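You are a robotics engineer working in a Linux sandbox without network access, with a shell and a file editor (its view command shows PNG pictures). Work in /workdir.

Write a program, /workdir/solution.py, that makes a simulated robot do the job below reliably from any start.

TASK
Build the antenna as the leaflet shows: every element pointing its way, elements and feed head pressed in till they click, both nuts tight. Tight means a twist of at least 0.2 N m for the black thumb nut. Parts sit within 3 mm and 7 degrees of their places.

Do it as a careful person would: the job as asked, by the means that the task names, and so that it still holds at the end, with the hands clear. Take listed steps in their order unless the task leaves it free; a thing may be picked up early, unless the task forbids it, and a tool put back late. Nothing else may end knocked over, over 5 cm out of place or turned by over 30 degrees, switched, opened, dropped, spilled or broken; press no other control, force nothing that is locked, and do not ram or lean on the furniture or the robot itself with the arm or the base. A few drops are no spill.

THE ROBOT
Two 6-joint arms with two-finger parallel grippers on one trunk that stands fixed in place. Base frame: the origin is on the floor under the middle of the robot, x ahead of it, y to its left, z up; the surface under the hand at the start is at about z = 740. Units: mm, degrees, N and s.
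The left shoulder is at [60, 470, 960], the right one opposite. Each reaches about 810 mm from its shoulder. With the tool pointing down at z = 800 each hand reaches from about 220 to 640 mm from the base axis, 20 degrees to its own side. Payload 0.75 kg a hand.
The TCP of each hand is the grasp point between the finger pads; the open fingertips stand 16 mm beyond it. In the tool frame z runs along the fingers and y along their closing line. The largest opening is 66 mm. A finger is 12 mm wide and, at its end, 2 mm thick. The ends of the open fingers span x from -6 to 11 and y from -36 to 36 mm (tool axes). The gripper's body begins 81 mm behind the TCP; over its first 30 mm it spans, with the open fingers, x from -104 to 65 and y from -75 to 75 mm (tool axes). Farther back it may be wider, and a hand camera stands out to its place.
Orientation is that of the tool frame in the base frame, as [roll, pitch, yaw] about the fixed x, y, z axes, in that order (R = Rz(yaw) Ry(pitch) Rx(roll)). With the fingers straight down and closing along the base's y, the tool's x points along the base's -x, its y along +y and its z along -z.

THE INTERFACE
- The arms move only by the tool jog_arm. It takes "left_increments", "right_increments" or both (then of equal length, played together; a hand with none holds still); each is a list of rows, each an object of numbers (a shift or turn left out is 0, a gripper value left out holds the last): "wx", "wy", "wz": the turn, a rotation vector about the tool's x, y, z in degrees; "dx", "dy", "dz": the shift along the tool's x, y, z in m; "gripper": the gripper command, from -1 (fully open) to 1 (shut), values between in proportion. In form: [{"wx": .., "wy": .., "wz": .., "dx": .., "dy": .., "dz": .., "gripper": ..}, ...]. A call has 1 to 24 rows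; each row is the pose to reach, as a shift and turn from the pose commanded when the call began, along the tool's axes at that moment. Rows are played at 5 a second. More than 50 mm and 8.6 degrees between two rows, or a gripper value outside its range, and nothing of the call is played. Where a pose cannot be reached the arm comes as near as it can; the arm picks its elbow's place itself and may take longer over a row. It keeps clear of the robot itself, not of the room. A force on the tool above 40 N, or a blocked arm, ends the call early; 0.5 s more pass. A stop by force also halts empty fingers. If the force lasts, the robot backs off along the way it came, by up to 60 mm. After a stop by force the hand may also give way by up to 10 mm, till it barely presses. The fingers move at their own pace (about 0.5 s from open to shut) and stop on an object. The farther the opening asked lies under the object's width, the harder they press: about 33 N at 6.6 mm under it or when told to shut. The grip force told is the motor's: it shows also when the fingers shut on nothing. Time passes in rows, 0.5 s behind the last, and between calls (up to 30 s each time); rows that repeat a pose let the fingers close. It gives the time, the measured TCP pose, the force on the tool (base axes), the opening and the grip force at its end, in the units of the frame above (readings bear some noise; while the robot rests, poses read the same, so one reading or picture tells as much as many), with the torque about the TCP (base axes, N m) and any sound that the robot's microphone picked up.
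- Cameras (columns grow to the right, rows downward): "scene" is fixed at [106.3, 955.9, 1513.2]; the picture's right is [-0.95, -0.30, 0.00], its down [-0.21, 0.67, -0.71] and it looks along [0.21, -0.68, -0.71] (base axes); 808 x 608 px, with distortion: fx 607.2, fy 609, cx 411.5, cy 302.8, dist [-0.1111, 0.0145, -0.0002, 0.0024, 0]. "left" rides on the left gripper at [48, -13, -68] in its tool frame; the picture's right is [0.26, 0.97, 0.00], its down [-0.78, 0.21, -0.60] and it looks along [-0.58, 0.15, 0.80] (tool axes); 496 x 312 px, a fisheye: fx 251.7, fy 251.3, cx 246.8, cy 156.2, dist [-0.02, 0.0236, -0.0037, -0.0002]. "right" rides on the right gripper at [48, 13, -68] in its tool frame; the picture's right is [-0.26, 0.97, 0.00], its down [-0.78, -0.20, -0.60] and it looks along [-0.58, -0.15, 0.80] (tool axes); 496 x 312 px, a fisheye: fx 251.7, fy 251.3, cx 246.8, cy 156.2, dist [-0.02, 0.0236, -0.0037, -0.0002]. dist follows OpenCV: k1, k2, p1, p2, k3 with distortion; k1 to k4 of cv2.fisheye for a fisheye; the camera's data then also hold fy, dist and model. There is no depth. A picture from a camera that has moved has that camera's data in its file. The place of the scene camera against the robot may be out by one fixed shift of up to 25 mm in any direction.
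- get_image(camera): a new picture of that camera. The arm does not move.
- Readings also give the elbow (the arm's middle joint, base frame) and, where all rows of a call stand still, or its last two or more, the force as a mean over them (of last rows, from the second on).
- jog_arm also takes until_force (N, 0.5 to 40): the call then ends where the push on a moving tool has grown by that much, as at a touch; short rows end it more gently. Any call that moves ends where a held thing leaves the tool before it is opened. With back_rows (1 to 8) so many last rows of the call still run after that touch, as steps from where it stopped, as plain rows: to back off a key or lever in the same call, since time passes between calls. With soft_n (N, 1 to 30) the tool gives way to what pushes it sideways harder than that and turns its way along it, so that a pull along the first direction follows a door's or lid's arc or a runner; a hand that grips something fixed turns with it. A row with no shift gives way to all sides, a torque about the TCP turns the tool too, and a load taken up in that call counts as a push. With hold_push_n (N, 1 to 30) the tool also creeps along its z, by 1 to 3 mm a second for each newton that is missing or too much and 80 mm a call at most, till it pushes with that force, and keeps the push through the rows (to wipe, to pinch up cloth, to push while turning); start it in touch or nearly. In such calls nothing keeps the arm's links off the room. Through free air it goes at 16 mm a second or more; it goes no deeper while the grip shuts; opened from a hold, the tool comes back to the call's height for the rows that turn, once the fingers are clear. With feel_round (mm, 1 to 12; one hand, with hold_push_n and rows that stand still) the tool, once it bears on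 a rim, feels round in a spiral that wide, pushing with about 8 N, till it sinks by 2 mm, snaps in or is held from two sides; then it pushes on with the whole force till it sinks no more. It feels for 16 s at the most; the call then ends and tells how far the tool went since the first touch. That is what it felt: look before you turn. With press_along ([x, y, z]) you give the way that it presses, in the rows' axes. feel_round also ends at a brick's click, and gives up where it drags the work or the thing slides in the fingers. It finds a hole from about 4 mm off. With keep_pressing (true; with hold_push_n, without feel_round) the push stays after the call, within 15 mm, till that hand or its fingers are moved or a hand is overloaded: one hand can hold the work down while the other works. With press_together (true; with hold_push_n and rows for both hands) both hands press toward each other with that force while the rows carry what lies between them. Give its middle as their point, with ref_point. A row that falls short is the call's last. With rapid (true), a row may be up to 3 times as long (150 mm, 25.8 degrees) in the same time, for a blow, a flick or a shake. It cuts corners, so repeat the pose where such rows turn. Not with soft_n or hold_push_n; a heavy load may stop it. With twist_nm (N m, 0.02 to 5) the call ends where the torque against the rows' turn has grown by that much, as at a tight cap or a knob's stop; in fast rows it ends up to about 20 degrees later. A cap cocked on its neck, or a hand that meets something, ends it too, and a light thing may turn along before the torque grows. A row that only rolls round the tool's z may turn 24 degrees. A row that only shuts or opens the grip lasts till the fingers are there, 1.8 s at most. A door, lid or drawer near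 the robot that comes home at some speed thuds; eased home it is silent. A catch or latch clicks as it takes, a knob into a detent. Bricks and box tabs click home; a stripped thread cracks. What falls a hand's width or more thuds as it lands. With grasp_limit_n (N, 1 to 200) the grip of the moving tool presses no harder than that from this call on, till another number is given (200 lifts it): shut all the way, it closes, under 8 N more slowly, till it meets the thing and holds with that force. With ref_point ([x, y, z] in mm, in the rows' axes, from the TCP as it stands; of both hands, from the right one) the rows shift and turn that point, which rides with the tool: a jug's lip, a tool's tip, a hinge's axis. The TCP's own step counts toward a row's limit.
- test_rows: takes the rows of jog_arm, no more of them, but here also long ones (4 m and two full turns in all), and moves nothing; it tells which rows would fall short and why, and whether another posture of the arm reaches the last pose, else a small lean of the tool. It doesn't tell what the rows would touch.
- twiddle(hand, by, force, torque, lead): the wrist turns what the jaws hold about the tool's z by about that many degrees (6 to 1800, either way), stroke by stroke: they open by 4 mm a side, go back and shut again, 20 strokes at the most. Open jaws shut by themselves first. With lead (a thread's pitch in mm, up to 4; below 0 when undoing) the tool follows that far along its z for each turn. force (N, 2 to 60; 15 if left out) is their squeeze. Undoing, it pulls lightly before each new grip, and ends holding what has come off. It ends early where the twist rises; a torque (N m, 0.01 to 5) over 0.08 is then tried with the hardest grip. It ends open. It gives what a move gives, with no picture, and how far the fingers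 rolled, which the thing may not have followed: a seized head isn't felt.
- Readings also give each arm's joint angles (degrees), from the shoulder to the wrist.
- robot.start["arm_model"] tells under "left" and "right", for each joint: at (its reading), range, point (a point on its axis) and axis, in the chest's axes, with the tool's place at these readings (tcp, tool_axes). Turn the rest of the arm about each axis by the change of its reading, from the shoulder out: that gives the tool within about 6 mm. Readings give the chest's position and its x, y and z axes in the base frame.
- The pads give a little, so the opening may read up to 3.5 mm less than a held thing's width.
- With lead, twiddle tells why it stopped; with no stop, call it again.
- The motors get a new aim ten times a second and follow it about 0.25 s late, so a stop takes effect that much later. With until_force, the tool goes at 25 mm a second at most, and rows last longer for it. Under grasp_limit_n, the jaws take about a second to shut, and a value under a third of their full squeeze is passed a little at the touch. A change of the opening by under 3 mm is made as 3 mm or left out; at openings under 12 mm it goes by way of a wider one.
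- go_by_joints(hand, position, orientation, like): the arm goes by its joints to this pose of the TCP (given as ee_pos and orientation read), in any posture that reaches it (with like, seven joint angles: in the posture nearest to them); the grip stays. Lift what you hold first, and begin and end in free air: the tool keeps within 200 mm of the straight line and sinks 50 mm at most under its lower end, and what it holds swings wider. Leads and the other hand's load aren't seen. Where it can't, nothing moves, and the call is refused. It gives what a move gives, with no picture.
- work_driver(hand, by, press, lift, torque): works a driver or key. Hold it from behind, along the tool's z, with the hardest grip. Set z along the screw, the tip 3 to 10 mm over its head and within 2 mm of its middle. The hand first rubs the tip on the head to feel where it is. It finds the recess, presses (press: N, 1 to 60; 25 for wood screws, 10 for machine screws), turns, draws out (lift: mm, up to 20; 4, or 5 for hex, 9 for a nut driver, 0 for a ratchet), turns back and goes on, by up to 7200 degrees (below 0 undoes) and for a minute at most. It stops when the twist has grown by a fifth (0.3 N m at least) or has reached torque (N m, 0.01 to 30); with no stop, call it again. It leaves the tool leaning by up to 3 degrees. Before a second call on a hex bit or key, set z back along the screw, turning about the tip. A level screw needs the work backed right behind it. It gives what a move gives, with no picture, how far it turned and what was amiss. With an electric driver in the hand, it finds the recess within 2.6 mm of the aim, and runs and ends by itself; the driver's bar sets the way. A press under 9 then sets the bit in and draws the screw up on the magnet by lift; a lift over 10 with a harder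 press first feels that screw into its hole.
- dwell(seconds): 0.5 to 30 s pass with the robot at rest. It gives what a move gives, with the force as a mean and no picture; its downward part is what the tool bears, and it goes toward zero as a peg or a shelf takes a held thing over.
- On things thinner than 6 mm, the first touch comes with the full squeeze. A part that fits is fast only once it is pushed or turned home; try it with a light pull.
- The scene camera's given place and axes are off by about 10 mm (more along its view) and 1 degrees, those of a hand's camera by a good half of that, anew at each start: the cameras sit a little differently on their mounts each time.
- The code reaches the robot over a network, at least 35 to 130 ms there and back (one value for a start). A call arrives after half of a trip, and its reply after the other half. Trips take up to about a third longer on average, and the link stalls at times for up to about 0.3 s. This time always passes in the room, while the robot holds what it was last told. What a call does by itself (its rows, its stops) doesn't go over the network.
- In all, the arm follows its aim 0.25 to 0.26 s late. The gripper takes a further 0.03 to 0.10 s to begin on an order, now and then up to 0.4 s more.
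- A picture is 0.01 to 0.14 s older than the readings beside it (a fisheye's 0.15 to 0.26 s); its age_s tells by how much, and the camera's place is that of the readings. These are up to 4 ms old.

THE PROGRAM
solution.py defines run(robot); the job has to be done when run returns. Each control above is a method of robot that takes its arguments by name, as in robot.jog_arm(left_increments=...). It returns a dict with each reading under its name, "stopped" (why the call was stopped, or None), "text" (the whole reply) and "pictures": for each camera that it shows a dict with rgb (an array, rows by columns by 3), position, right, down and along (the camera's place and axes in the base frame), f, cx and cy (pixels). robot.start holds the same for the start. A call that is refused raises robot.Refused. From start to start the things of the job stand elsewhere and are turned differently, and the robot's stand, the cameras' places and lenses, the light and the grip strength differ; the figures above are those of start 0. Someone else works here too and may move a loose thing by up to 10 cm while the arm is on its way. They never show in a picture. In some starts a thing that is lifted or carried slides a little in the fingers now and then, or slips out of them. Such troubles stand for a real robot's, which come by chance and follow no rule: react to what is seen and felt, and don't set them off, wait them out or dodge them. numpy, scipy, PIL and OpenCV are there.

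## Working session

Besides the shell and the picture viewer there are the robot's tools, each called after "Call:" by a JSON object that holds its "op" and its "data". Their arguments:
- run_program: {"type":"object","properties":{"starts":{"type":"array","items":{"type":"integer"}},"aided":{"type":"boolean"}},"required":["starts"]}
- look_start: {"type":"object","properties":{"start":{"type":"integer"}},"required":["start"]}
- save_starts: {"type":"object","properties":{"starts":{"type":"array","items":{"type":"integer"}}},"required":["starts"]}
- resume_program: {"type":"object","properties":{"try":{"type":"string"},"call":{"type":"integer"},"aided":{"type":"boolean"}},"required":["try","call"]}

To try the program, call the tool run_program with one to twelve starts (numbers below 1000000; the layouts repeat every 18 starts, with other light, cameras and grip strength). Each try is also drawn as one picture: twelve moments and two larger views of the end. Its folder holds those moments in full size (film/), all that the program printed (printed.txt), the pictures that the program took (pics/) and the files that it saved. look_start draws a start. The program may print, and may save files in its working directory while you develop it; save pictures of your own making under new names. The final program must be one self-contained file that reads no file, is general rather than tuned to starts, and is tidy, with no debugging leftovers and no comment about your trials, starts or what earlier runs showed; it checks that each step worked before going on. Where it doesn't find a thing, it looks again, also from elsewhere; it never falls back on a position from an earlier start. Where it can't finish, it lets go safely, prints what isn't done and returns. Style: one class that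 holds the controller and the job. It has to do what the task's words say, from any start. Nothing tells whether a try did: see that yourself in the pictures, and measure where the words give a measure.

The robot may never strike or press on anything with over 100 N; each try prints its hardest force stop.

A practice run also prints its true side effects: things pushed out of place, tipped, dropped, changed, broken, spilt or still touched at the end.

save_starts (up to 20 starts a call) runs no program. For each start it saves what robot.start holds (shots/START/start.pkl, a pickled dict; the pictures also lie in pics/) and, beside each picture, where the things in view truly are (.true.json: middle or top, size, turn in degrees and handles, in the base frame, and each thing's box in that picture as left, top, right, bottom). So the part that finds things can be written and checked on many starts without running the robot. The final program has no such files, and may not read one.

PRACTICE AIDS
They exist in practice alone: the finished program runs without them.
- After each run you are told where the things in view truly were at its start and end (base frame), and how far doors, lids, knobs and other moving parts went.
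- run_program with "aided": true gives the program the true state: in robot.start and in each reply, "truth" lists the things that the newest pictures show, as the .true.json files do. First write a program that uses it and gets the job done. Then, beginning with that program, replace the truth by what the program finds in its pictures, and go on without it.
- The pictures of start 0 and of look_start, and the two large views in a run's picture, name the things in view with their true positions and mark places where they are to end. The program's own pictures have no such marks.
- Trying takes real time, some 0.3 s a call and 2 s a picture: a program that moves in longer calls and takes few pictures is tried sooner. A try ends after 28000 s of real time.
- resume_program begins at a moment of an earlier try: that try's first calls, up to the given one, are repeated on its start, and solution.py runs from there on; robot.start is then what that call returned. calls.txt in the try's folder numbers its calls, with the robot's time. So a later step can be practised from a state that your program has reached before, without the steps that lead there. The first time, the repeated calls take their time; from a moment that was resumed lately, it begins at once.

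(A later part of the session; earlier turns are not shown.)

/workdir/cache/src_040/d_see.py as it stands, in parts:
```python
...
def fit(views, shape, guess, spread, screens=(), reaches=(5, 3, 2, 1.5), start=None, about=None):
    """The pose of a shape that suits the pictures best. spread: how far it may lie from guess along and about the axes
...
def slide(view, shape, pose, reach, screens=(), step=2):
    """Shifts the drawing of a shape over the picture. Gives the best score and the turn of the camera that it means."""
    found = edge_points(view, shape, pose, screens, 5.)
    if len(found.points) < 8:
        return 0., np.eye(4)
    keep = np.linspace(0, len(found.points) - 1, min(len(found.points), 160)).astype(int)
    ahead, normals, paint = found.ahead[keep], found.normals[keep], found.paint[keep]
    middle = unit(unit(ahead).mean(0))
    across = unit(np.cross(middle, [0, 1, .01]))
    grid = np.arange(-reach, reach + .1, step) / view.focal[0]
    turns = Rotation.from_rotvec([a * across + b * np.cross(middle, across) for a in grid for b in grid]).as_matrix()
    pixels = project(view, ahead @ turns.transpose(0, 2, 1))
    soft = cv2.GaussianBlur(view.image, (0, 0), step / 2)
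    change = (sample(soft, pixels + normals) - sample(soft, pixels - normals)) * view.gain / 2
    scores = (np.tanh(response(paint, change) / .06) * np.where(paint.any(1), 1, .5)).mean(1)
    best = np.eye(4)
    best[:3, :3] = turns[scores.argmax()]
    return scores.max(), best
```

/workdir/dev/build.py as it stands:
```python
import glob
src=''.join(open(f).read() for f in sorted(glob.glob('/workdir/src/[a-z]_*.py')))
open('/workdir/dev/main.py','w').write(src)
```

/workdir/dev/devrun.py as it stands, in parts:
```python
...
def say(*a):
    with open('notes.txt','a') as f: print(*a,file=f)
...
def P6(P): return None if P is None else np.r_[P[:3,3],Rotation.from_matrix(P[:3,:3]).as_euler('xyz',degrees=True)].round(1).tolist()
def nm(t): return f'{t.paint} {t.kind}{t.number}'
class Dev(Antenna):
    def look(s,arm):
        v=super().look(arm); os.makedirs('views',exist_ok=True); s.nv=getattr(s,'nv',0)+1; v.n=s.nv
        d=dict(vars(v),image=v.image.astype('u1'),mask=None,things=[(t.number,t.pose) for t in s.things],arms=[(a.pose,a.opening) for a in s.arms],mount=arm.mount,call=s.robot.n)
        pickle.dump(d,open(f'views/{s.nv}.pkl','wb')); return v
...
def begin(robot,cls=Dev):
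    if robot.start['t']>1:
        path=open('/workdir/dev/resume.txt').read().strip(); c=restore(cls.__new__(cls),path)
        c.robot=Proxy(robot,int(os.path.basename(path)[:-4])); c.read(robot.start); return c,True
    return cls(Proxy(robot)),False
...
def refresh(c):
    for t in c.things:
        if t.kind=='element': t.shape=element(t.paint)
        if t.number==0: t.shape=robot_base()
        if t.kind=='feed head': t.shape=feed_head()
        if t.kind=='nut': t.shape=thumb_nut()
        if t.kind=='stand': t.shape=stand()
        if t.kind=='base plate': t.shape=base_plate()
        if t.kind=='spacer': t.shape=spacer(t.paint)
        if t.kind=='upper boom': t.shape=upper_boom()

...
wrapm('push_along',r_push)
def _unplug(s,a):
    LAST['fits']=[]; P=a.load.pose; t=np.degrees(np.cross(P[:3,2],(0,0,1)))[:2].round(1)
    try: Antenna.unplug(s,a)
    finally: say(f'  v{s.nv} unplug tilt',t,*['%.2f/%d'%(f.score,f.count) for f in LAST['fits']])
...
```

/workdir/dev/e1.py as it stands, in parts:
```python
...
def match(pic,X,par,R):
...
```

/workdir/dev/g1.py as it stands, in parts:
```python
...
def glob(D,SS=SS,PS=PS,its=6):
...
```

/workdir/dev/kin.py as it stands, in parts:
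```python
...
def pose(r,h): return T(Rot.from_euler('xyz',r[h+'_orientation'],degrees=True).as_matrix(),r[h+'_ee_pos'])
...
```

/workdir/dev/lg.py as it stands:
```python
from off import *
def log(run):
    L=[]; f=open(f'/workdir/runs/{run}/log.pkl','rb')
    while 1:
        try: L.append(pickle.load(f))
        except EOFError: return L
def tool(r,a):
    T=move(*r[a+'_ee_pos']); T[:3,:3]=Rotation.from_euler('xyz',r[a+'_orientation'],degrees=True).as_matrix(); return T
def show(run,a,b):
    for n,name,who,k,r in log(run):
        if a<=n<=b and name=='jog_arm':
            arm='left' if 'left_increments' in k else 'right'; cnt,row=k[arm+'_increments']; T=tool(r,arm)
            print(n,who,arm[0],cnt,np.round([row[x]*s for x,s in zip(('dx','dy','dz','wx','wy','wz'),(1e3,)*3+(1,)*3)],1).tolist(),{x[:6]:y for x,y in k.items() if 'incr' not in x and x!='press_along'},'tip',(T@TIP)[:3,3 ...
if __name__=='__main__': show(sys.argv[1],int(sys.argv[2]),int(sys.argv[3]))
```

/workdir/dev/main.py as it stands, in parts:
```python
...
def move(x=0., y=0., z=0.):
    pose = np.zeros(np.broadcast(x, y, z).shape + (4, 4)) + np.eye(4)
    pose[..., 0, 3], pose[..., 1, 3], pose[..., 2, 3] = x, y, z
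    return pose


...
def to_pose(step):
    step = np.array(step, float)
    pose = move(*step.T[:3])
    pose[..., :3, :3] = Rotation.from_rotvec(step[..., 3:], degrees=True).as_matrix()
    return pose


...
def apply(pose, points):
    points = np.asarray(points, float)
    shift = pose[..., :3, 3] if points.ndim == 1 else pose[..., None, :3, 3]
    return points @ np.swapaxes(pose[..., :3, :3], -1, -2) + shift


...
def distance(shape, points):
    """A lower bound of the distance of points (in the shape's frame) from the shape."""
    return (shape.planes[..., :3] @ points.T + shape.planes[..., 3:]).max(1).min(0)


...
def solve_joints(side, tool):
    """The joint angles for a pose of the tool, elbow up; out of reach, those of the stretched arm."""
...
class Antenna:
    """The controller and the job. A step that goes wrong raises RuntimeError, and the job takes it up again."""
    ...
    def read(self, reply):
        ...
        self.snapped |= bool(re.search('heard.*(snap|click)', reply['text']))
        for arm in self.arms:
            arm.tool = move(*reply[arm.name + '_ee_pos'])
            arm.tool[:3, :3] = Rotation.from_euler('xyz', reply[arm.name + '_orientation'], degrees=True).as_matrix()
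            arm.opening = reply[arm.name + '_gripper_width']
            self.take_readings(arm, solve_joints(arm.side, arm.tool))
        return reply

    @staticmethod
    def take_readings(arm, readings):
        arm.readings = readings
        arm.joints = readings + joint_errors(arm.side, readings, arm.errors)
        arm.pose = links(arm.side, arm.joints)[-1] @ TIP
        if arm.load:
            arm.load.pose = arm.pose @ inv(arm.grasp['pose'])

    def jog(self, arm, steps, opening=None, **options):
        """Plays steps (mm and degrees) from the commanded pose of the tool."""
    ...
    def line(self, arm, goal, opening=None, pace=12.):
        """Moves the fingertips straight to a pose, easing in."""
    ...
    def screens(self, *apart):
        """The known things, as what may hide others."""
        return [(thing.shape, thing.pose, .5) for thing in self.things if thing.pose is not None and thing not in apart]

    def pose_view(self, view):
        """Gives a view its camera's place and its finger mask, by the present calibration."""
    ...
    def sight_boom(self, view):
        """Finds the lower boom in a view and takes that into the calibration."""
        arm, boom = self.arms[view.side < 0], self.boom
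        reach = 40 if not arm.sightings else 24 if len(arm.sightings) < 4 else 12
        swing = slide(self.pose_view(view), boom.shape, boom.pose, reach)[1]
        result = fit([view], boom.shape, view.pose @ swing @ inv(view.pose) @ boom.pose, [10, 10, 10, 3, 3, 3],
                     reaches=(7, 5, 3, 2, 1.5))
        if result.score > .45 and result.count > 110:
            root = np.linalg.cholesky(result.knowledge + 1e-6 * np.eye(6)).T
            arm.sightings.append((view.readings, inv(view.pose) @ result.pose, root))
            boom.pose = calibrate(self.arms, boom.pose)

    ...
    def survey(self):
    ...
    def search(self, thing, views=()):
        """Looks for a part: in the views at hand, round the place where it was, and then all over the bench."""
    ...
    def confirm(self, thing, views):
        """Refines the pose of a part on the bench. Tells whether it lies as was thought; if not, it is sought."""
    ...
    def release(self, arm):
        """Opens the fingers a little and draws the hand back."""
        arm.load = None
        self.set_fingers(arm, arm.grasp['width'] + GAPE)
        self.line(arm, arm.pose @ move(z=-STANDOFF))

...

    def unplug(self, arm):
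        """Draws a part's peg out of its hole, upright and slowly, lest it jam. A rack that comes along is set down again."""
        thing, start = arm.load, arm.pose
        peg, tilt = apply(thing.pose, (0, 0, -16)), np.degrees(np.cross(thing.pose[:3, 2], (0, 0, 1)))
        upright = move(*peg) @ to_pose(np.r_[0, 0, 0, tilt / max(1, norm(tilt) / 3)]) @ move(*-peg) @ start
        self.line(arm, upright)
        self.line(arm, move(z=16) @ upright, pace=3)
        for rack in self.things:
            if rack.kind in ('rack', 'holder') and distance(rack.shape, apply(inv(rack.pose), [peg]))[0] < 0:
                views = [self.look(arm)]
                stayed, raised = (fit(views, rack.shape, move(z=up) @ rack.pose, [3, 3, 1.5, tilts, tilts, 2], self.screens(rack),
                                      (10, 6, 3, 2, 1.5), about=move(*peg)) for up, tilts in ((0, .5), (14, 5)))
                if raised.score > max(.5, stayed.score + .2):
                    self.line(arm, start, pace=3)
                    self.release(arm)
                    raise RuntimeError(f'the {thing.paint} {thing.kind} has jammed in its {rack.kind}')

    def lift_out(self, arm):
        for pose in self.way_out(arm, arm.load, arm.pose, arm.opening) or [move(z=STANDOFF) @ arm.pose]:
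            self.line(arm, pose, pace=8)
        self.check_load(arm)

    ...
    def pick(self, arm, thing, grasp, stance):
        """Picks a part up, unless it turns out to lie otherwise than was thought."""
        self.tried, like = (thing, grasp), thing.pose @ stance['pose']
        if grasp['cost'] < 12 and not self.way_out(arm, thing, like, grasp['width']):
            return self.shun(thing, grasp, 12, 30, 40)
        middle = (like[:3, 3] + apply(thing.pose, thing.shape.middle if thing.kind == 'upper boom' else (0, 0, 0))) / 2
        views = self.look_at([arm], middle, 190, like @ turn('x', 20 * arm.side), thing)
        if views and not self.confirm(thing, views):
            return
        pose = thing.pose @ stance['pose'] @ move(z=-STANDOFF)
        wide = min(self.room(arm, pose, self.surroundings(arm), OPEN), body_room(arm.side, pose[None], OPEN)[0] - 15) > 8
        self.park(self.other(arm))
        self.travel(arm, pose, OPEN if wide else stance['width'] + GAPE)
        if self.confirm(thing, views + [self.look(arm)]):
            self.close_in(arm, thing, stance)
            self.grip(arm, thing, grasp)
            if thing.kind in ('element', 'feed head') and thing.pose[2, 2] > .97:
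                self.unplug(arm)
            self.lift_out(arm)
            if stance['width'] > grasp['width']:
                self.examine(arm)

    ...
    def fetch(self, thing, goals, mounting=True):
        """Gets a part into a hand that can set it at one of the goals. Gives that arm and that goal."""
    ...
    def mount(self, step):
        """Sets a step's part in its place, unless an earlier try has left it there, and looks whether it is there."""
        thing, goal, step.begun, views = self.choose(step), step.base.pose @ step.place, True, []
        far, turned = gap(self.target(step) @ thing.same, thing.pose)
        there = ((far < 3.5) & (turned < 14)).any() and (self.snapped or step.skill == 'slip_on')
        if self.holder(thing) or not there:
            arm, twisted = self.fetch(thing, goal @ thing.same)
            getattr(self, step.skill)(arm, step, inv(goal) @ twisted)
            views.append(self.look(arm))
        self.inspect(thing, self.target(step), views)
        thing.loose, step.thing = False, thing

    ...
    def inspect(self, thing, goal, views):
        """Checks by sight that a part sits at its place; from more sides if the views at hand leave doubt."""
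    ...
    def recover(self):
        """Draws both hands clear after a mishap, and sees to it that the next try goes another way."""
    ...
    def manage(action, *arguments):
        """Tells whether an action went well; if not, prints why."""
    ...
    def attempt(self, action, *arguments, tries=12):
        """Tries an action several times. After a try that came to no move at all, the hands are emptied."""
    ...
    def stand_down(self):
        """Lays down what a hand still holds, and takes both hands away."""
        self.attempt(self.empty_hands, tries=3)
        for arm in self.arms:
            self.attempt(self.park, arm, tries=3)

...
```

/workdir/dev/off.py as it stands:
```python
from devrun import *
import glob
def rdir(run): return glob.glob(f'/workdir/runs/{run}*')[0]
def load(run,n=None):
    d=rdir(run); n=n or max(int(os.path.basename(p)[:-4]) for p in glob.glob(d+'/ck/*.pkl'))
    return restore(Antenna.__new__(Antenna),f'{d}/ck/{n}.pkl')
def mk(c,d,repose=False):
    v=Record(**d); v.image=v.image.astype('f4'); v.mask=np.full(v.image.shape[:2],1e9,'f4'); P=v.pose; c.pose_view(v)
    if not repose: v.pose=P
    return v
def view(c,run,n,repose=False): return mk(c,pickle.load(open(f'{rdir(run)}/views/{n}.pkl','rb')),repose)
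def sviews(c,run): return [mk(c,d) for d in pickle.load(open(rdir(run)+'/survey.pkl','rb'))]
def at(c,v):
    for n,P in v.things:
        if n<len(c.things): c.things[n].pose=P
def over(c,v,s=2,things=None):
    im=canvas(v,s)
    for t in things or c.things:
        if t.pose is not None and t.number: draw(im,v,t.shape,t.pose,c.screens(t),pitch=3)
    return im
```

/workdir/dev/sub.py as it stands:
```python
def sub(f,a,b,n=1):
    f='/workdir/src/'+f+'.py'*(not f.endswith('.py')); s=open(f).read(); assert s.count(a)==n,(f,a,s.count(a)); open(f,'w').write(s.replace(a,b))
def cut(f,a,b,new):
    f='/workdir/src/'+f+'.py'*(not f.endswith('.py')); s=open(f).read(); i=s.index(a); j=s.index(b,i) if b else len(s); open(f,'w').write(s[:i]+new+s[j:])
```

View /workdir/runs/041_start78/film.png

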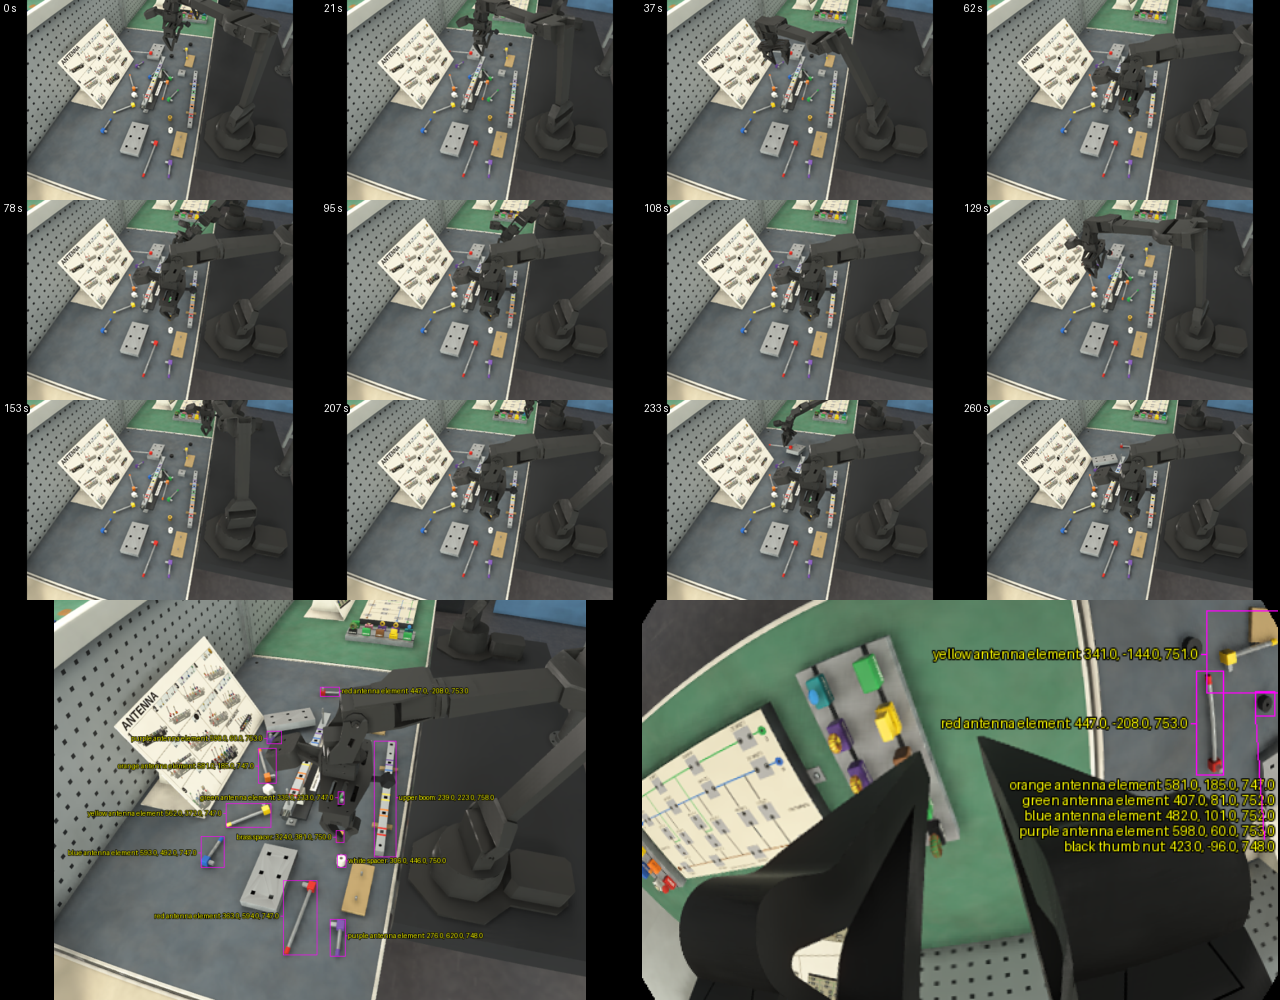

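```bash
cd /workdir/dev; export OMP_NUM_THREADS=1; cat > x.py <<'EOF'
from lg import *
ims=[]
for run in ('041_start78','041_start108'):
    c=load(run); row=[]
    for n in (33,34):
        v=view(c,run,n); at(c,v); row.append(over(c,v,1.5) if 0 else over(c,v,2))
    ims.append(np.hstack(row))
im=np.vstack(ims); cv2.imwrite('/workdir/v/a.png',cv2.resize(im,None,fx=.8,fy=.8,interpolation=cv2.INTER_AREA)[:,:,::-1])
show('041_start78',113,124)
EOF
python3 x.py
```

```text
113 set_fingers r 3 [0.0, 0.0, 0.0, 0.0, 0.0, 0.0] {} tip [591.8, -64.0, 761.9] J [27.9, 60.8, 56.7, 50.8, 40.0, -0.4] F [-9, -5, 2] 6.5 
114 follow r 3 [-1.7, -4.3, 1.1, 0.8, 3.0, 2.9] {} tip [592.2, -64.1, 759.7] J [27.5, 63.1, 51.8, 47.9, 44.8, 5.1] F [-11, -5, 3] 6.5 
115 follow r 7 [-5.7, 23.6, -22.5, -0.7, -0.8, -0.3] {} tip [589.6, -66.2, 760.6] J [27.5, 62.7, 51.9, 46.6, 45.7, 6.5] F [10, 6, -6] 6.5 
118 follow r 8 [-5.0, 34.6, -36.7, -0.2, -0.4, -0.2] {} tip [590.1, -68.8, 804.2] J [27.2, 58.1, 52.1, 43.3, 49.4, 11.4] F [3, 2, -6] 6.5 
119 follow r 24 [148.3, -55.2, -140.3, -5.7, 3.8, 144.3] {} tip [427.8, -175.2, 896.8] J [23.8, 12.8, 119.9, 75.5, 35.8, 114.8] F [-6, -2, 1] 6.3 
120 follow r 14 [-31.1, 126.1, 31.5, -3.5, 5.1, 60.9] {} tip [481.1, -245.0, 789.2] J [13.4, 30.0, 118.1, 93.2, 35.2, 145.9] F [-5, -1, 1] 6.3 
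121 follow r 8 [4.9, 30.4, 20.9, -1.7, -0.5, 0.2] {} tip [485.9, -244.8, 772.4] J [13.2, 33.4, 116.9, 96.8, 35.8, 140.2] F [-9, -2, 20] 6.5 
122 follow r 2 [-0.0, -0.0, 0.0, -0.0, 0.0, 0.0] {} tip [486.4, -244.7, 772.1] J [13.2, 33.5, 116.7, 96.8, 35.8, 140.4] F [-8, -4, 19] 6.5 
123 set_fingers r 3 [0.0, 0.0, 0.0, 0.0, 0.0, 0.0] {} tip [486.2, -244.5, 772.4] J [13.2, 33.5, 116.7, 96.6, 35.8, 140.2] F [-2, 0, 0] 17.4 
124 follow r 5 [-1.3, -9.6, -47.3, 1.0, 0.3, -0.7] {} tip [466.7, -275.2, 781.3] J [8.7, 29.7, 122.8, 95.8, 38.5, 136.2] F [5, 2, -4] 17.4 
```

View /workdir/v/a.png

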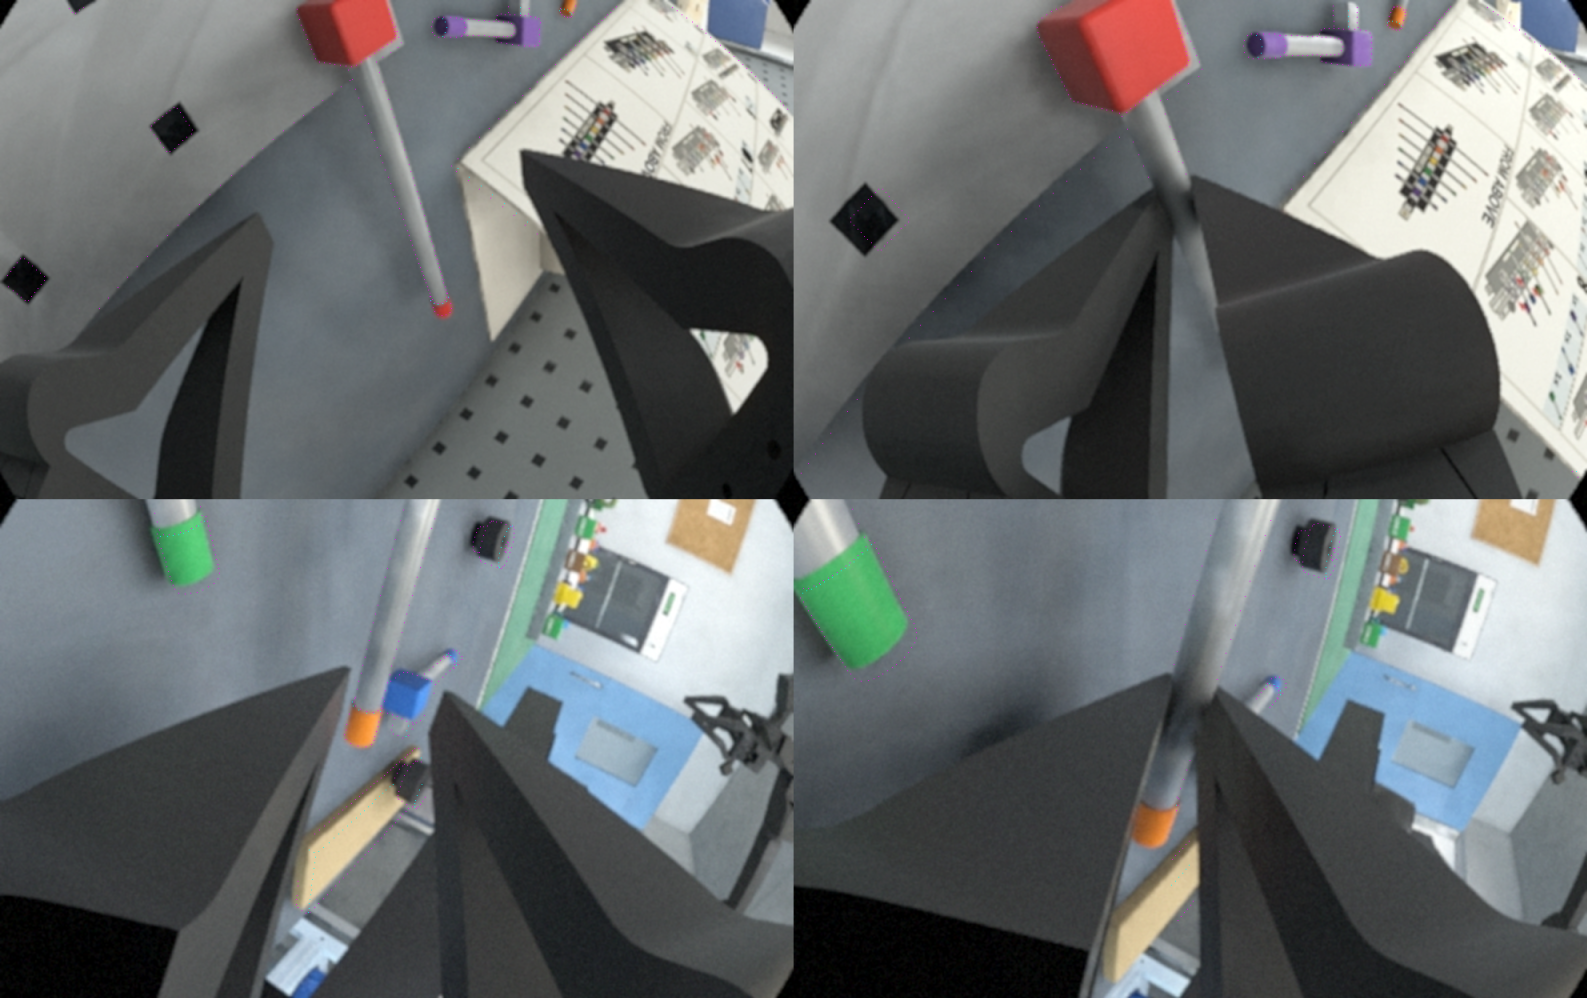

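```bash
cd /workdir/dev; export OMP_NUM_THREADS=1; cat > x.py <<'EOF'
from lg import *
import re
out=[]
for d in sorted(glob.glob('/workdir/runs/04*')+glob.glob('/workdir/runs/03[6-9]*')):
    run=os.path.basename(d)
    if not os.path.exists(d+'/log.pkl'): continue
    L={e[0]:e for e in log(run)}
    N=open(d+'/notes.txt').read().split('\n')
    for i,l in enumerate(N):
        m=re.match(r'\s+#(\d+) grip (\w+)',l)
        if m and 'confirm' in N[i-1]+N[max(i-4,0)] and 'load other' not in N[i-1]:
            n,a=int(m[1]),m[2]
            if n+1 not in L or L[n+1][1]!='jog_arm' or any(x.startswith('   lift') for x in N[i+1:i+3]): continue
            h=re.search(r'head (-?[\d.]+)',N[i-1]+N[max(i-4,0)])
            p,q=[(tool(L[k][4],a)@TIP)[:3,3] for k in (n,n+1)]
            J=solve_joints(1 if a=='left' else -1,tool(L[n][4],a))
            name=[x for x in N[:i] if ' route ' in x or 'relocate ' in x][-1]
            out.append((q[2]-p[2],float(h[1]) if h else -9,J[1],L[n+1][4][a+'_contact_force'][2],run,n,'boom' in name))
R=np.array([o[:4] for o in out]); B=np.array([o[6] for o in out])
print(len(R),np.percentile(R[~B,0],[0,1,5,25,50,75,95,100]).round(1),np.percentile(R[B,0],[0,25,50,75,100]).round(1))
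for o in sorted(out)[:14]: print(np.round(o[:4],1),o[4:])
print('standing'); print(sorted(round(o[0],1) for o in out if o[1]>7 and not o[6]))
EOF
python3 x.py; grep -n "red element" ../runs/040_start78/notes.txt | cut -c1-150 | head
```

```text
486 [-2.3 26.3 28.2 32.4 35.1 38.2 40.3 49. ] [31.3 35.5 38.2 39.1 40. ]
[-2.3 11.7 60.8  3.2] ('041_start78', 113, False)
[ 0.  9. 53. 15.] ('041_start108', 116, False)
[ 1.6  1.3 46.4 -4.5] ('040_start103', 165, False)
[22.9 -0.  63.7 -4.3] ('039_start98', 136, False)
[26.1  0.6 61.4 -3.3] ('040_start101', 300, False)
[26.4  0.1 60.2 -4.2] ('040_start107', 244, False)
[26.7  0.4 62.  -4.3] ('040_start116', 1443, False)
[26.9 -0.1 57.6 -4.3] ('036_start63', 415, False)
[27.2 -0.2 58.6 -3.3] ('040_start101', 1125, False)
[27.3 11.7 62.3 -4.9] ('040_start103', 1460, False)
[27.4  0.8 57.7 -3.9] ('040_start106', 115, False)
[27.4  0.6 55.   0.5] ('036_start64', 386, False)
[27.5  0.5 54.4 -3.1] ('040_start105', 462, False)
[27.6  1.9 54.7 -3.6] ('036_start55', 318, False)
standing
[np.float64(-2.3), np.float64(0.0), np.float64(27.3), np.float64(28.3), np.float64(29.0), np.float64(30.3), np.float64(30.9), np.float64(31.1), np.float64(31.2), np.float64(31.5), np.float64(32.3), np.float64(32.7), np.float64(33.6), np.float64(33.7), np.float64(34.0), np.float64(34.6), np.float64(35.4), np.float64(35.8), np.float64(36.0), np.float64(36.9), np.float64(37.2), np.float64(37.4), np.float64(37.5), np.float64(38.1), np.float64(38.1), np.float64(38.6), np.float64(38.8), np.float64(38.9), np.float64(39.2), np.float64(39.2), np.float64(39.2), np.float64(40.1), np.float64(40.3), np.float64(40.5), np.float64(42.1), np.float64(49.0)]
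34: #226 route red element2 23.9 l w8 p[31.0, 5.0, -0.0] z[0.0, 1.0, -0.0] y[0.0, -0.0, -1.0] r w8 p[50.8, -1.4, 5.4] z[-0.5, -0.22, 0.84] y[0.0, -1.0
38: #237 route red element2 21.7 l w8 p[30.6, 4.6, -0.0] z[-0.0, 1.0, -0.0] y[0.0, -0.0, -1.0] r w8 p[50.8, -1.4, 5.4] z[-0.5, -0.22, 0.84] y[0.0, -1.
41: #249 route red element2 11.7 r w8 p[50.2, -1.6, 5.8] z[-0.5, -0.22, 0.84] y[0.0, -1.0, -0.3] l w18 p[0.0, 0.0, 0.0] z[-0.5, 0.0, -0.87] y[0.0, 1.0
44: #262 route red element2 2.9 l w18 p[-0.7, 0.0, -0.9] z[-0.5, 0.0, -0.87] y[0.0, 1.0, 0.0] 
54:== ck 290 step 0 red element t=675 real=1081 cpu=188 view=52
244: #962 route red element3 32.8 r w18 p[0.0, 0.0, 0.0] z[0.5, 0.0, -0.87] y[0.0, -1.0, 0.0] l w8 p[45.2, -2.8, 4.8] z[0.5, -0.43, 0.75] y[0.0, 0.9, 
250:!! the red element slipped out of the right hand
251:  search red element3 ...
252:  search red element3 [550.2, -69.3, 772.4, -90.0, 7.8, 0.7]
253: #982 route red element3 15.4 r w8 p[43.5, 2.2, 1.3] z[0.5, 0.75, 0.43] y[0.0, -0.5, 0.9] l w18 p[0.0, 0.0, 0.0] z[0.0, 0.0, -1.0] y[0.0, -1.0, 0.
```

```bash
cd /workdir/dev; sed -n 244,285p ../runs/040_start78/notes.txt | cut -c1-260; python3 lg.py 040_start78 968 976; python3 lg.py 040_start78 988 998
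```

```text
 #962 route red element3 32.8 r w18 p[0.0, 0.0, 0.0] z[0.5, 0.0, -0.87] y[0.0, -1.0, 0.0] l w8 p[45.2, -2.8, 4.8] z[0.5, -0.43, 0.75] y[0.0, 0.9, 0.5] r w8 p[70.0, 7.7, 2.1] z[0.0, 0.97, 0.26] y[0.0, -0.3, 1.0] l w18 p[0.0, 0.0, -3.0] z[0.0, 0.0, -1.0] y[0.0, 
  v114 confirm True [1.4, -0.4, -1.5, -0.0, -0.4, 0.2] head 9.7 flat 0.88/67 free 0.89 last 0.89/67
  v115 confirm True [-0.7, 0.3, 2.0, -0.0, -0.7, -0.0] head 11.7 flat 0.78/135 free 0.79 last 0.69/68
  #974 grip right 16.8 moved [0.3, -0.0, 0.1, 0.0, 0.0, -0.0]
   #975 jog_arm stopped in row 5 (right hand): the held thing left the tool
!! the right arm was stopped: stopped in row 5 (right hand): the held thing left the tool; the commanded pose is now the measured one
!! the red element slipped out of the right hand
  search red element3 ...
  search red element3 [550.2, -69.3, 772.4, -90.0, 7.8, 0.7]
 #982 route red element3 15.4 r w8 p[43.5, 2.2, 1.3] z[0.5, 0.75, 0.43] y[0.0, -0.5, 0.9] l w18 p[0.0, 0.0, 0.0] z[0.0, 0.0, -1.0] y[0.0, -1.0, 0.0] 
  v118 confirm False [-1.2, -1.3, -0.1, 89.9, -0.1, 0.7] head 8.2 flat 0.74/104 free 0.74 last 0.74/104
 #985 route red element3 31.5 r w18 p[2.1, 0.0, -2.1] z[0.71, 0.0, -0.71] y[0.0, 1.0, 0.0] l w8 p[45.2, -2.8, 4.8] z[0.5, -0.43, 0.75] y[0.0, 0.9, 0.5] r w8 p[70.0, 7.7, 2.1] z[0.0, 0.97, 0.26] y[0.0, -0.3, 1.0] l w18 p[0.0, 0.0, -3.0] z[0.0, 0.0, -1.0] y[0.0,
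  v119 confirm True [1.2, -0.6, -0.5, 0.0, -0.0, -0.3] head 7.6 flat 0.87/66 free 0.89 last 0.86/66
  v120 confirm True [-0.3, -0.1, -0.1, 0.0, -0.4, -0.1] head 8.6 flat 0.88/158 free 0.89 last 0.90/91
  #995 grip right 16.8 moved [-0.1, 0.0, 0.2, -0.1, 0.1, 0.1]
 #996 route red element3 26.8 r w18 p[1.7, 0.0, -2.3] z[0.71, 0.0, -0.71] y[0.0, 1.0, 0.0] l w8 p[45.2, -2.8, 4.8] z[0.5, -0.43, 0.75] y[0.0, 0.9, 0.5] r w8 p[70.0, 7.7, 2.1] z[0.0, 0.97, 0.26] y[0.0, -0.3, 1.0] l w18 p[0.0, 0.0, -3.0] z[0.0, 0.0, -1.0] y[0.0,
  v121 load other [-0.3, 0.1, 0.3, 1.2, -0.4, 1.1] sc 0.35/116 
  v123 examine [-2.1, -0.0, 0.2, 1.1, -0.8, 1.2] firm True merits [69, 65, 73, 67, 70] best 0.81/201 6
 #1011 route red element3 27.1 r w18 p[3.8, -0.1, -2.5] z[0.7, -0.03, -0.72] y[0.0, 1.0, -0.0] l w8 p[45.2, 2.8, 4.8] z[0.5, 0.43, 0.75] y[0.0, -0.9, 0.5] r w8 p[70.0, -7.7, 2.1] z[0.0, -0.97, 0.26] y[0.0, 0.3, 1.0] l w18 p[0.0, 0.0, -3.0] z[0.0, 0.0, -1.0] y[
  v124 load other [0.2, -0.2, -0.1, -1.0, 0.7, -1.1] sc 0.19/108 ex
   settle False 9 [-0.7  1.3 -1.1] [0.2, 0.4, -0.2]
     trace [ -47.   21.  102.  -28.   40. -140.] [3.0, -0.4, 6.9] [2.7, -1.5, 4.3] [2.1, -1.4, 2.4] [1.2, -1.3, 1.2] [-0.7, -0.1, -1.0] [-0.8, 0.3, -1.3] [-1.0, 1.0, -1.2] [-1.3, 1.3, -0.9] [-1.0, 1.3, -1.0] [-0.7, 1.3, -1.1]
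     tracej [0.19, -0.71, -0.28, -0.16, -0.18, 0.31] [0.08, -0.28, -0.43, -0.28, -0.31, 0.55] [0.04, -0.09, -0.36, -0.31, -0.38, 0.49] [-0.04, 0.01, -0.32, -0.21, -0.34, 0.43] [-0.08, 0.01, 0.09, -0.42, -0.43, 0.37] [-0.13, 0.01, 0.09, -0.04, -0.39, -0.1] [-0.
!! the left hand missed the red element
 #1035 route red element3 27.3 r w18 p[7.8, 0.2, -4.7] z[0.68, 0.02, -0.73] y[-0.0, 1.0, 0.0] l w8 p[45.2, 2.8, 4.8] z[0.5, 0.43, 0.75] y[0.0, -0.9, 0.5] r w8 p[70.0, -7.7, 2.1] z[0.0, -0.97, 0.26] y[0.0, 0.3, 1.0] l w18 p[0.0, 0.0, -3.0] z[0.0, 0.0, -1.0] y[0
  v125 load other [-0.3, 0.4, 0.0, 0.8, -0.5, 0.8] sc 0.09/108 
  v127 examine [1.9, -0.0, 4.6, 0.8, -36.9, 1.8] firm False merits [-79, -75, -64, -66, 31, 24] best 0.68/204 30
 #1051 route red element3 28.0 r w18 p[-0.9, 0.0, -11.0] z[0.1, -0.01, -0.99] y[0.0, 1.0, -0.0] l w8 p[70.0, -6.9, 4.0] z[0.0, -0.87, 0.5] y[0.0, -0.5, -0.9] r w8 p[42.0, 7.7, 2.1] z[0.0, 0.97, 0.26] y[0.0, -0.3, 1.0] l w18 p[0.0, 0.0, -3.0] z[0.0, 0.0, -1.0] 
  v128 load other [0.2, -0.8, -1.7, 0.7, 0.6, 0.1] sc 0.71/86 ex
  #1059 grip left 6.5 moved [-0.1, 0.3, 0.3, -0.0, 0.0, 0.1]
 #1062 route red element3 17.8 l w8 p[70.5, -6.3, 3.6] z[0.01, -0.87, 0.5] y[0.0, -0.5, -0.9] r w8 p[42.0, 7.7, 2.1] z[0.0, 0.97, 0.26] y[0.0, -0.3, 1.0] l w18 p[0.0, 0.0, -3.0] z[0.0, 0.0, -1.0] y[0.0, -1.0, 0.0] 
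  v129 load other [-0.5, 1.8, -1.1, 1.2, -1.1, -1.4] sc 0.21/145 
  v131 examine [2.2, -9.1, 5.3, -3.7, 4.3, 6.5] firm False merits [-26, -26, -30, -29, 32, 34] best 0.59/241 30
 #1079 route red element3 17.7 l w8 p[68.1, -5.0, 3.4] z[-0.13, -0.89, 0.44] y[0.0, -0.4, -0.9] r w8 p[42.0, 7.7, 2.1] z[0.0, 0.97, 0.26] y[0.0, -0.3, 1.0] l w18 p[0.0, 0.0, -3.0] z[0.0, 0.0, -1.0] y[0.0, -1.0, 0.0] 
  v132 load other [1.1, -0.7, 0.1, -1.1, -0.3, 0.7] sc 0.67/150 ex
  #1089 grip right 6.3 moved [0.8, 0.0, 0.5, 0.2, 0.1, -0.2]
 #1093 route red element3 8.3 r w8 p[41.2, 6.5, 1.7] z[-0.01, 0.97, 0.26] y[0.0, -0.3, 1.0] l w18 p[0.0, 0.0, -3.0] z[0.0, 0.0, -1.0] y[0.0, -1.0, 0.0] 
  v133 load other [0.1, 0.6, -1.1, -1.5, -0.0, -0.9] sc 0.87/66 
  #1103 grip left 17.0 moved [0.8, 0.1, 0.6, -0.1, 0.1, 0.3]
 #1107 route red element3 1.3 l w18 p[-1.0, -0.0, -3.8] z[-0.0, -0.0, -1.0] y[0.0, -1.0, 0.0] 
  v134 load own [0.1, -0.6, 1.2, -0.0, -0.0, -0.3] sc 0.57/34 
   site [0.0, 0.3, -0.0, 0.1, -0.0, 0.0] sc 0.85/299
969 follow r 10 [-6.8, 4.1, 47.2, -1.2, -5.7, 40.0] {} tip [534.6, -69.7, 805.5] J [47.2, 50.6, 60.6, -25.6, 53.0, -122.3] F [-7, -7, 0] 65.9 
972 follow r 4 [1.6, -2.6, 18.4, 0.3, 1.0, 0.3] {} tip [544.6, -68.1, 791.0] J [46.7, 53.3, 58.6, -26.2, 51.5, -121.7] F [-4, -4, 2] 27.1 
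973 follow r 5 [-1.8, -0.1, 20.0, -0.3, -0.1, -0.4] {} tip [553.3, -67.6, 771.2] J [46.1, 57.0, 55.3, -26.3, 51.2, -122.2] F [-9, -9, 1] 27.1 
974 set_fingers r 3 [0.0, 0.0, 0.0, 0.0, 0.0, 0.0] {} tip [553.6, -67.6, 771.2] J [46.1, 57.1, 55.2, -26.2, 51.2, -122.2] F [-5, -5, 1] 16.8 
975 follow r 7 [29.7, -0.3, -51.4, 0.8, 1.0, 0.8] {} tip [551.5, -71.1, 799.5] J [46.1, 54.5, 54.1, -25.0, 55.9, -124.3] F [0, -1, 1] 0.0 STOP
976 follow r 24 [42.8, 44.2, -120.0, -6.5, -20.8, 149.9] {} tip [525.3, -107.1, 911.0] J [38.6, 36.1, 64.0, -2.0, 60.0, 4.9] F [9, 7, 1] 65.7 
989 follow r 6 [-10.5, -3.1, 69.2, 9.3, 3.9, -16.3] {} tip [528.5, -69.5, 803.5] J [49.5, 47.4, 70.9, -41.9, 43.3, 72.9] F [-6, -7, 2] 65.7 
992 follow r 4 [0.3, -0.3, 20.5, -0.1, -0.8, 0.2] {} tip [540.1, -70.8, 787.4] J [48.7, 50.4, 68.6, -43.2, 42.4, 73.6] F [-6, -7, 2] 26.7 
993 follow r 5 [0.6, -0.0, 19.7, -0.1, 0.1, -0.1] {} tip [551.6, -70.8, 771.2] J [47.8, 53.7, 65.5, -43.3, 41.7, 73.3] F [-6, -7, 3] 26.7 
994 follow r 2 [-0.5, 0.0, 0.7, -0.1, -0.1, 0.1] {} tip [552.2, -70.7, 770.9] J [47.8, 53.8, 65.3, -43.2, 41.7, 73.2] F [-7, -7, 2] 26.7 
995 set_fingers r 3 [0.0, 0.0, 0.0, 0.0, 0.0, 0.0] {} tip [552.4, -70.6, 770.8] J [47.7, 53.8, 65.3, -43.0, 41.6, 73.0] F [-6, -6, 3] 16.8 
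996 follow r 8 [-43.5, -0.3, -51.7, -0.5, -1.1, 0.9] {} tip [549.7, -74.3, 802.3] J [47.7, 50.3, 65.2, -39.5, 45.6, 68.9] F [2, 0, -8] 16.8 
997 follow r 22 [109.0, 63.2, -188.6, -25.1, 59.1, 73.2] {} tip [340.4, -3.9, 916.5] J [46.7, 20.9, 102.3, 64.7, 35.5, 57.8] F [-4, -6, -3] 16.8 
998 follow l 24 [-68.9, -474.5, 103.8, 35.8, -42.7, 94.8] {} tip [375.1, 60.2, 913.3] J [-39.2, 17.7, 107.0, -66.4, 37.9, 110.6] F [-4, 4, 0] 42.4 
```

```bash
cd /workdir/dev; cat > ed.py <<'EOF'
from sub import *
cut('k_skill','    def unplug(self, arm):','    def lift_out(self, arm):','')
sub('k_skill','''    @staticmethod
    def shun(''','''    def unplug(self, arm, view):
        """Draws a part's peg out of its hole, set upright lest it jam. A rack that no longer shows as it did in a view
        has come along, and is set down again."""
        def sight(view):
            return seek(view, rack.shape, rack.pose, 24, [3, 3, 1, 1, 1, 3], self.screens(rack))
        thing, start = arm.load, arm.pose
        peg, tilt = apply(thing.pose, (0, 0, -16)), np.degrees(np.cross(thing.pose[:3, 2], (0, 0, 1)))
        rack = next((rack for rack in self.things if rack.kind in ('rack', 'holder')
                     and distance(rack.shape, apply(inv(rack.pose), [peg])) < 0), None)
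        before = rack and sight(view)
        self.line(arm, move(*peg) @ to_pose(np.r_[0, 0, 0, tilt / max(1, norm(tilt) / 3)]) @ move(*-peg) @ start)
        self.lift_out(arm)
        after = rack and before.count > 30 and sight(self.look(arm))
        if after and after.count > 30 and after.score < before.score - .3:
            self.line(arm, start, pace=4)
            self.release(arm)
            raise RuntimeError(f'the {thing.paint} {thing.kind} has jammed in its {rack.kind}')

    @staticmethod
    def shun(''')
sub('k_skill','''        if self.confirm(thing, views + [self.look(arm)]):
''','''        views.append(self.look(arm))
        if self.confirm(thing, views):
''')
sub('k_skill','''                self.unplug(arm)
            self.lift_out(arm)
''','''                self.unplug(arm, views[-1])
            else:
                self.lift_out(arm)
''')
sub('i_look','''        swing = slide(self.pose_view(view), boom.shape, boom.pose, reach)[1]
        result = fit([view], boom.shape, view.pose @ swing @ inv(view.pose) @ boom.pose, [10, 10, 10, 3, 3, 3],
                     reaches=(7, 5, 3, 2, 1.5))
''','''        result = seek(self.pose_view(view), boom.shape, boom.pose, reach, [10, 10, 10, 3, 3, 3])
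''')
open('/workdir/src/d_see.py','a').write('')
sub('d_see','''    return scores.max(), best
''','''    return scores.max(), best


def seek(view, shape, pose, reach, spread, screens=()):
    """The fit of a shape that may show some pixels away from where its pose puts it."""
    swing = slide(view, shape, pose, reach, screens)[1]
    return fit([view], shape, view.pose @ swing @ inv(view.pose) @ pose, spread, screens, (7, 5, 3, 2, 1.5))
''')
EOF
python3 ed.py && python3 build.py; grep -n "slide(" ../src/*.py
sed -i 's/^def _unplug(s,a):/def _unplug(s,a,v):/; s/try: Antenna.unplug(s,a)/try: Antenna.unplug(s,a,v)/' devrun.py
cat > t8.py <<'EOF'
from devrun import *
import inspect, textwrap
def run(robot):
    c,resumed=begin(robot)
    src=textwrap.dedent(inspect.getsource(Antenna.unplug))
    good=Antenna.unplug
    ns={}; exec(src.replace('tilt / max(1, norm(tilt) / 3)','-tilt / norm(tilt) * 2'),vars(main),ns); bad=ns['unplug']
    try:
        c.survey()
        T=[t for t in c.things if t.kind in('element','feed head') and t.pose is not None and t.pose[2,2]>.97]
        say([(nm(t),P6(t.pose)) for t in T])
        T.sort(key=lambda t: t.paint!='red')
        for k,t in enumerate(T[:4]):
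            Antenna.unplug=bad
            f=lambda: c.fetch(t,c.steps[0].base.pose@c.steps[0].place@t.same)
            if not c.manage(f):
                c.recover(); Antenna.unplug=good; c.attempt(f,tries=3)
            c.attempt(c.empty_hands,tries=2)
        c.stand_down()
    except Exception: say(traceback.format_exc())
EOF
```

```text
../src/d_see.py:127:def slide(view, shape, pose, reach, screens=(), step=2):
../src/d_see.py:149:    swing = slide(view, shape, pose, reach, screens)[1]
../src/f_find.py:22:        swing = slide(view, fingers, move(*point), 60, step=3)[1]
../src/i_look.py:316:        swing = slide(view, thing.shape, thing.pose, 14, self.load_screens(arm, view))[1]
```

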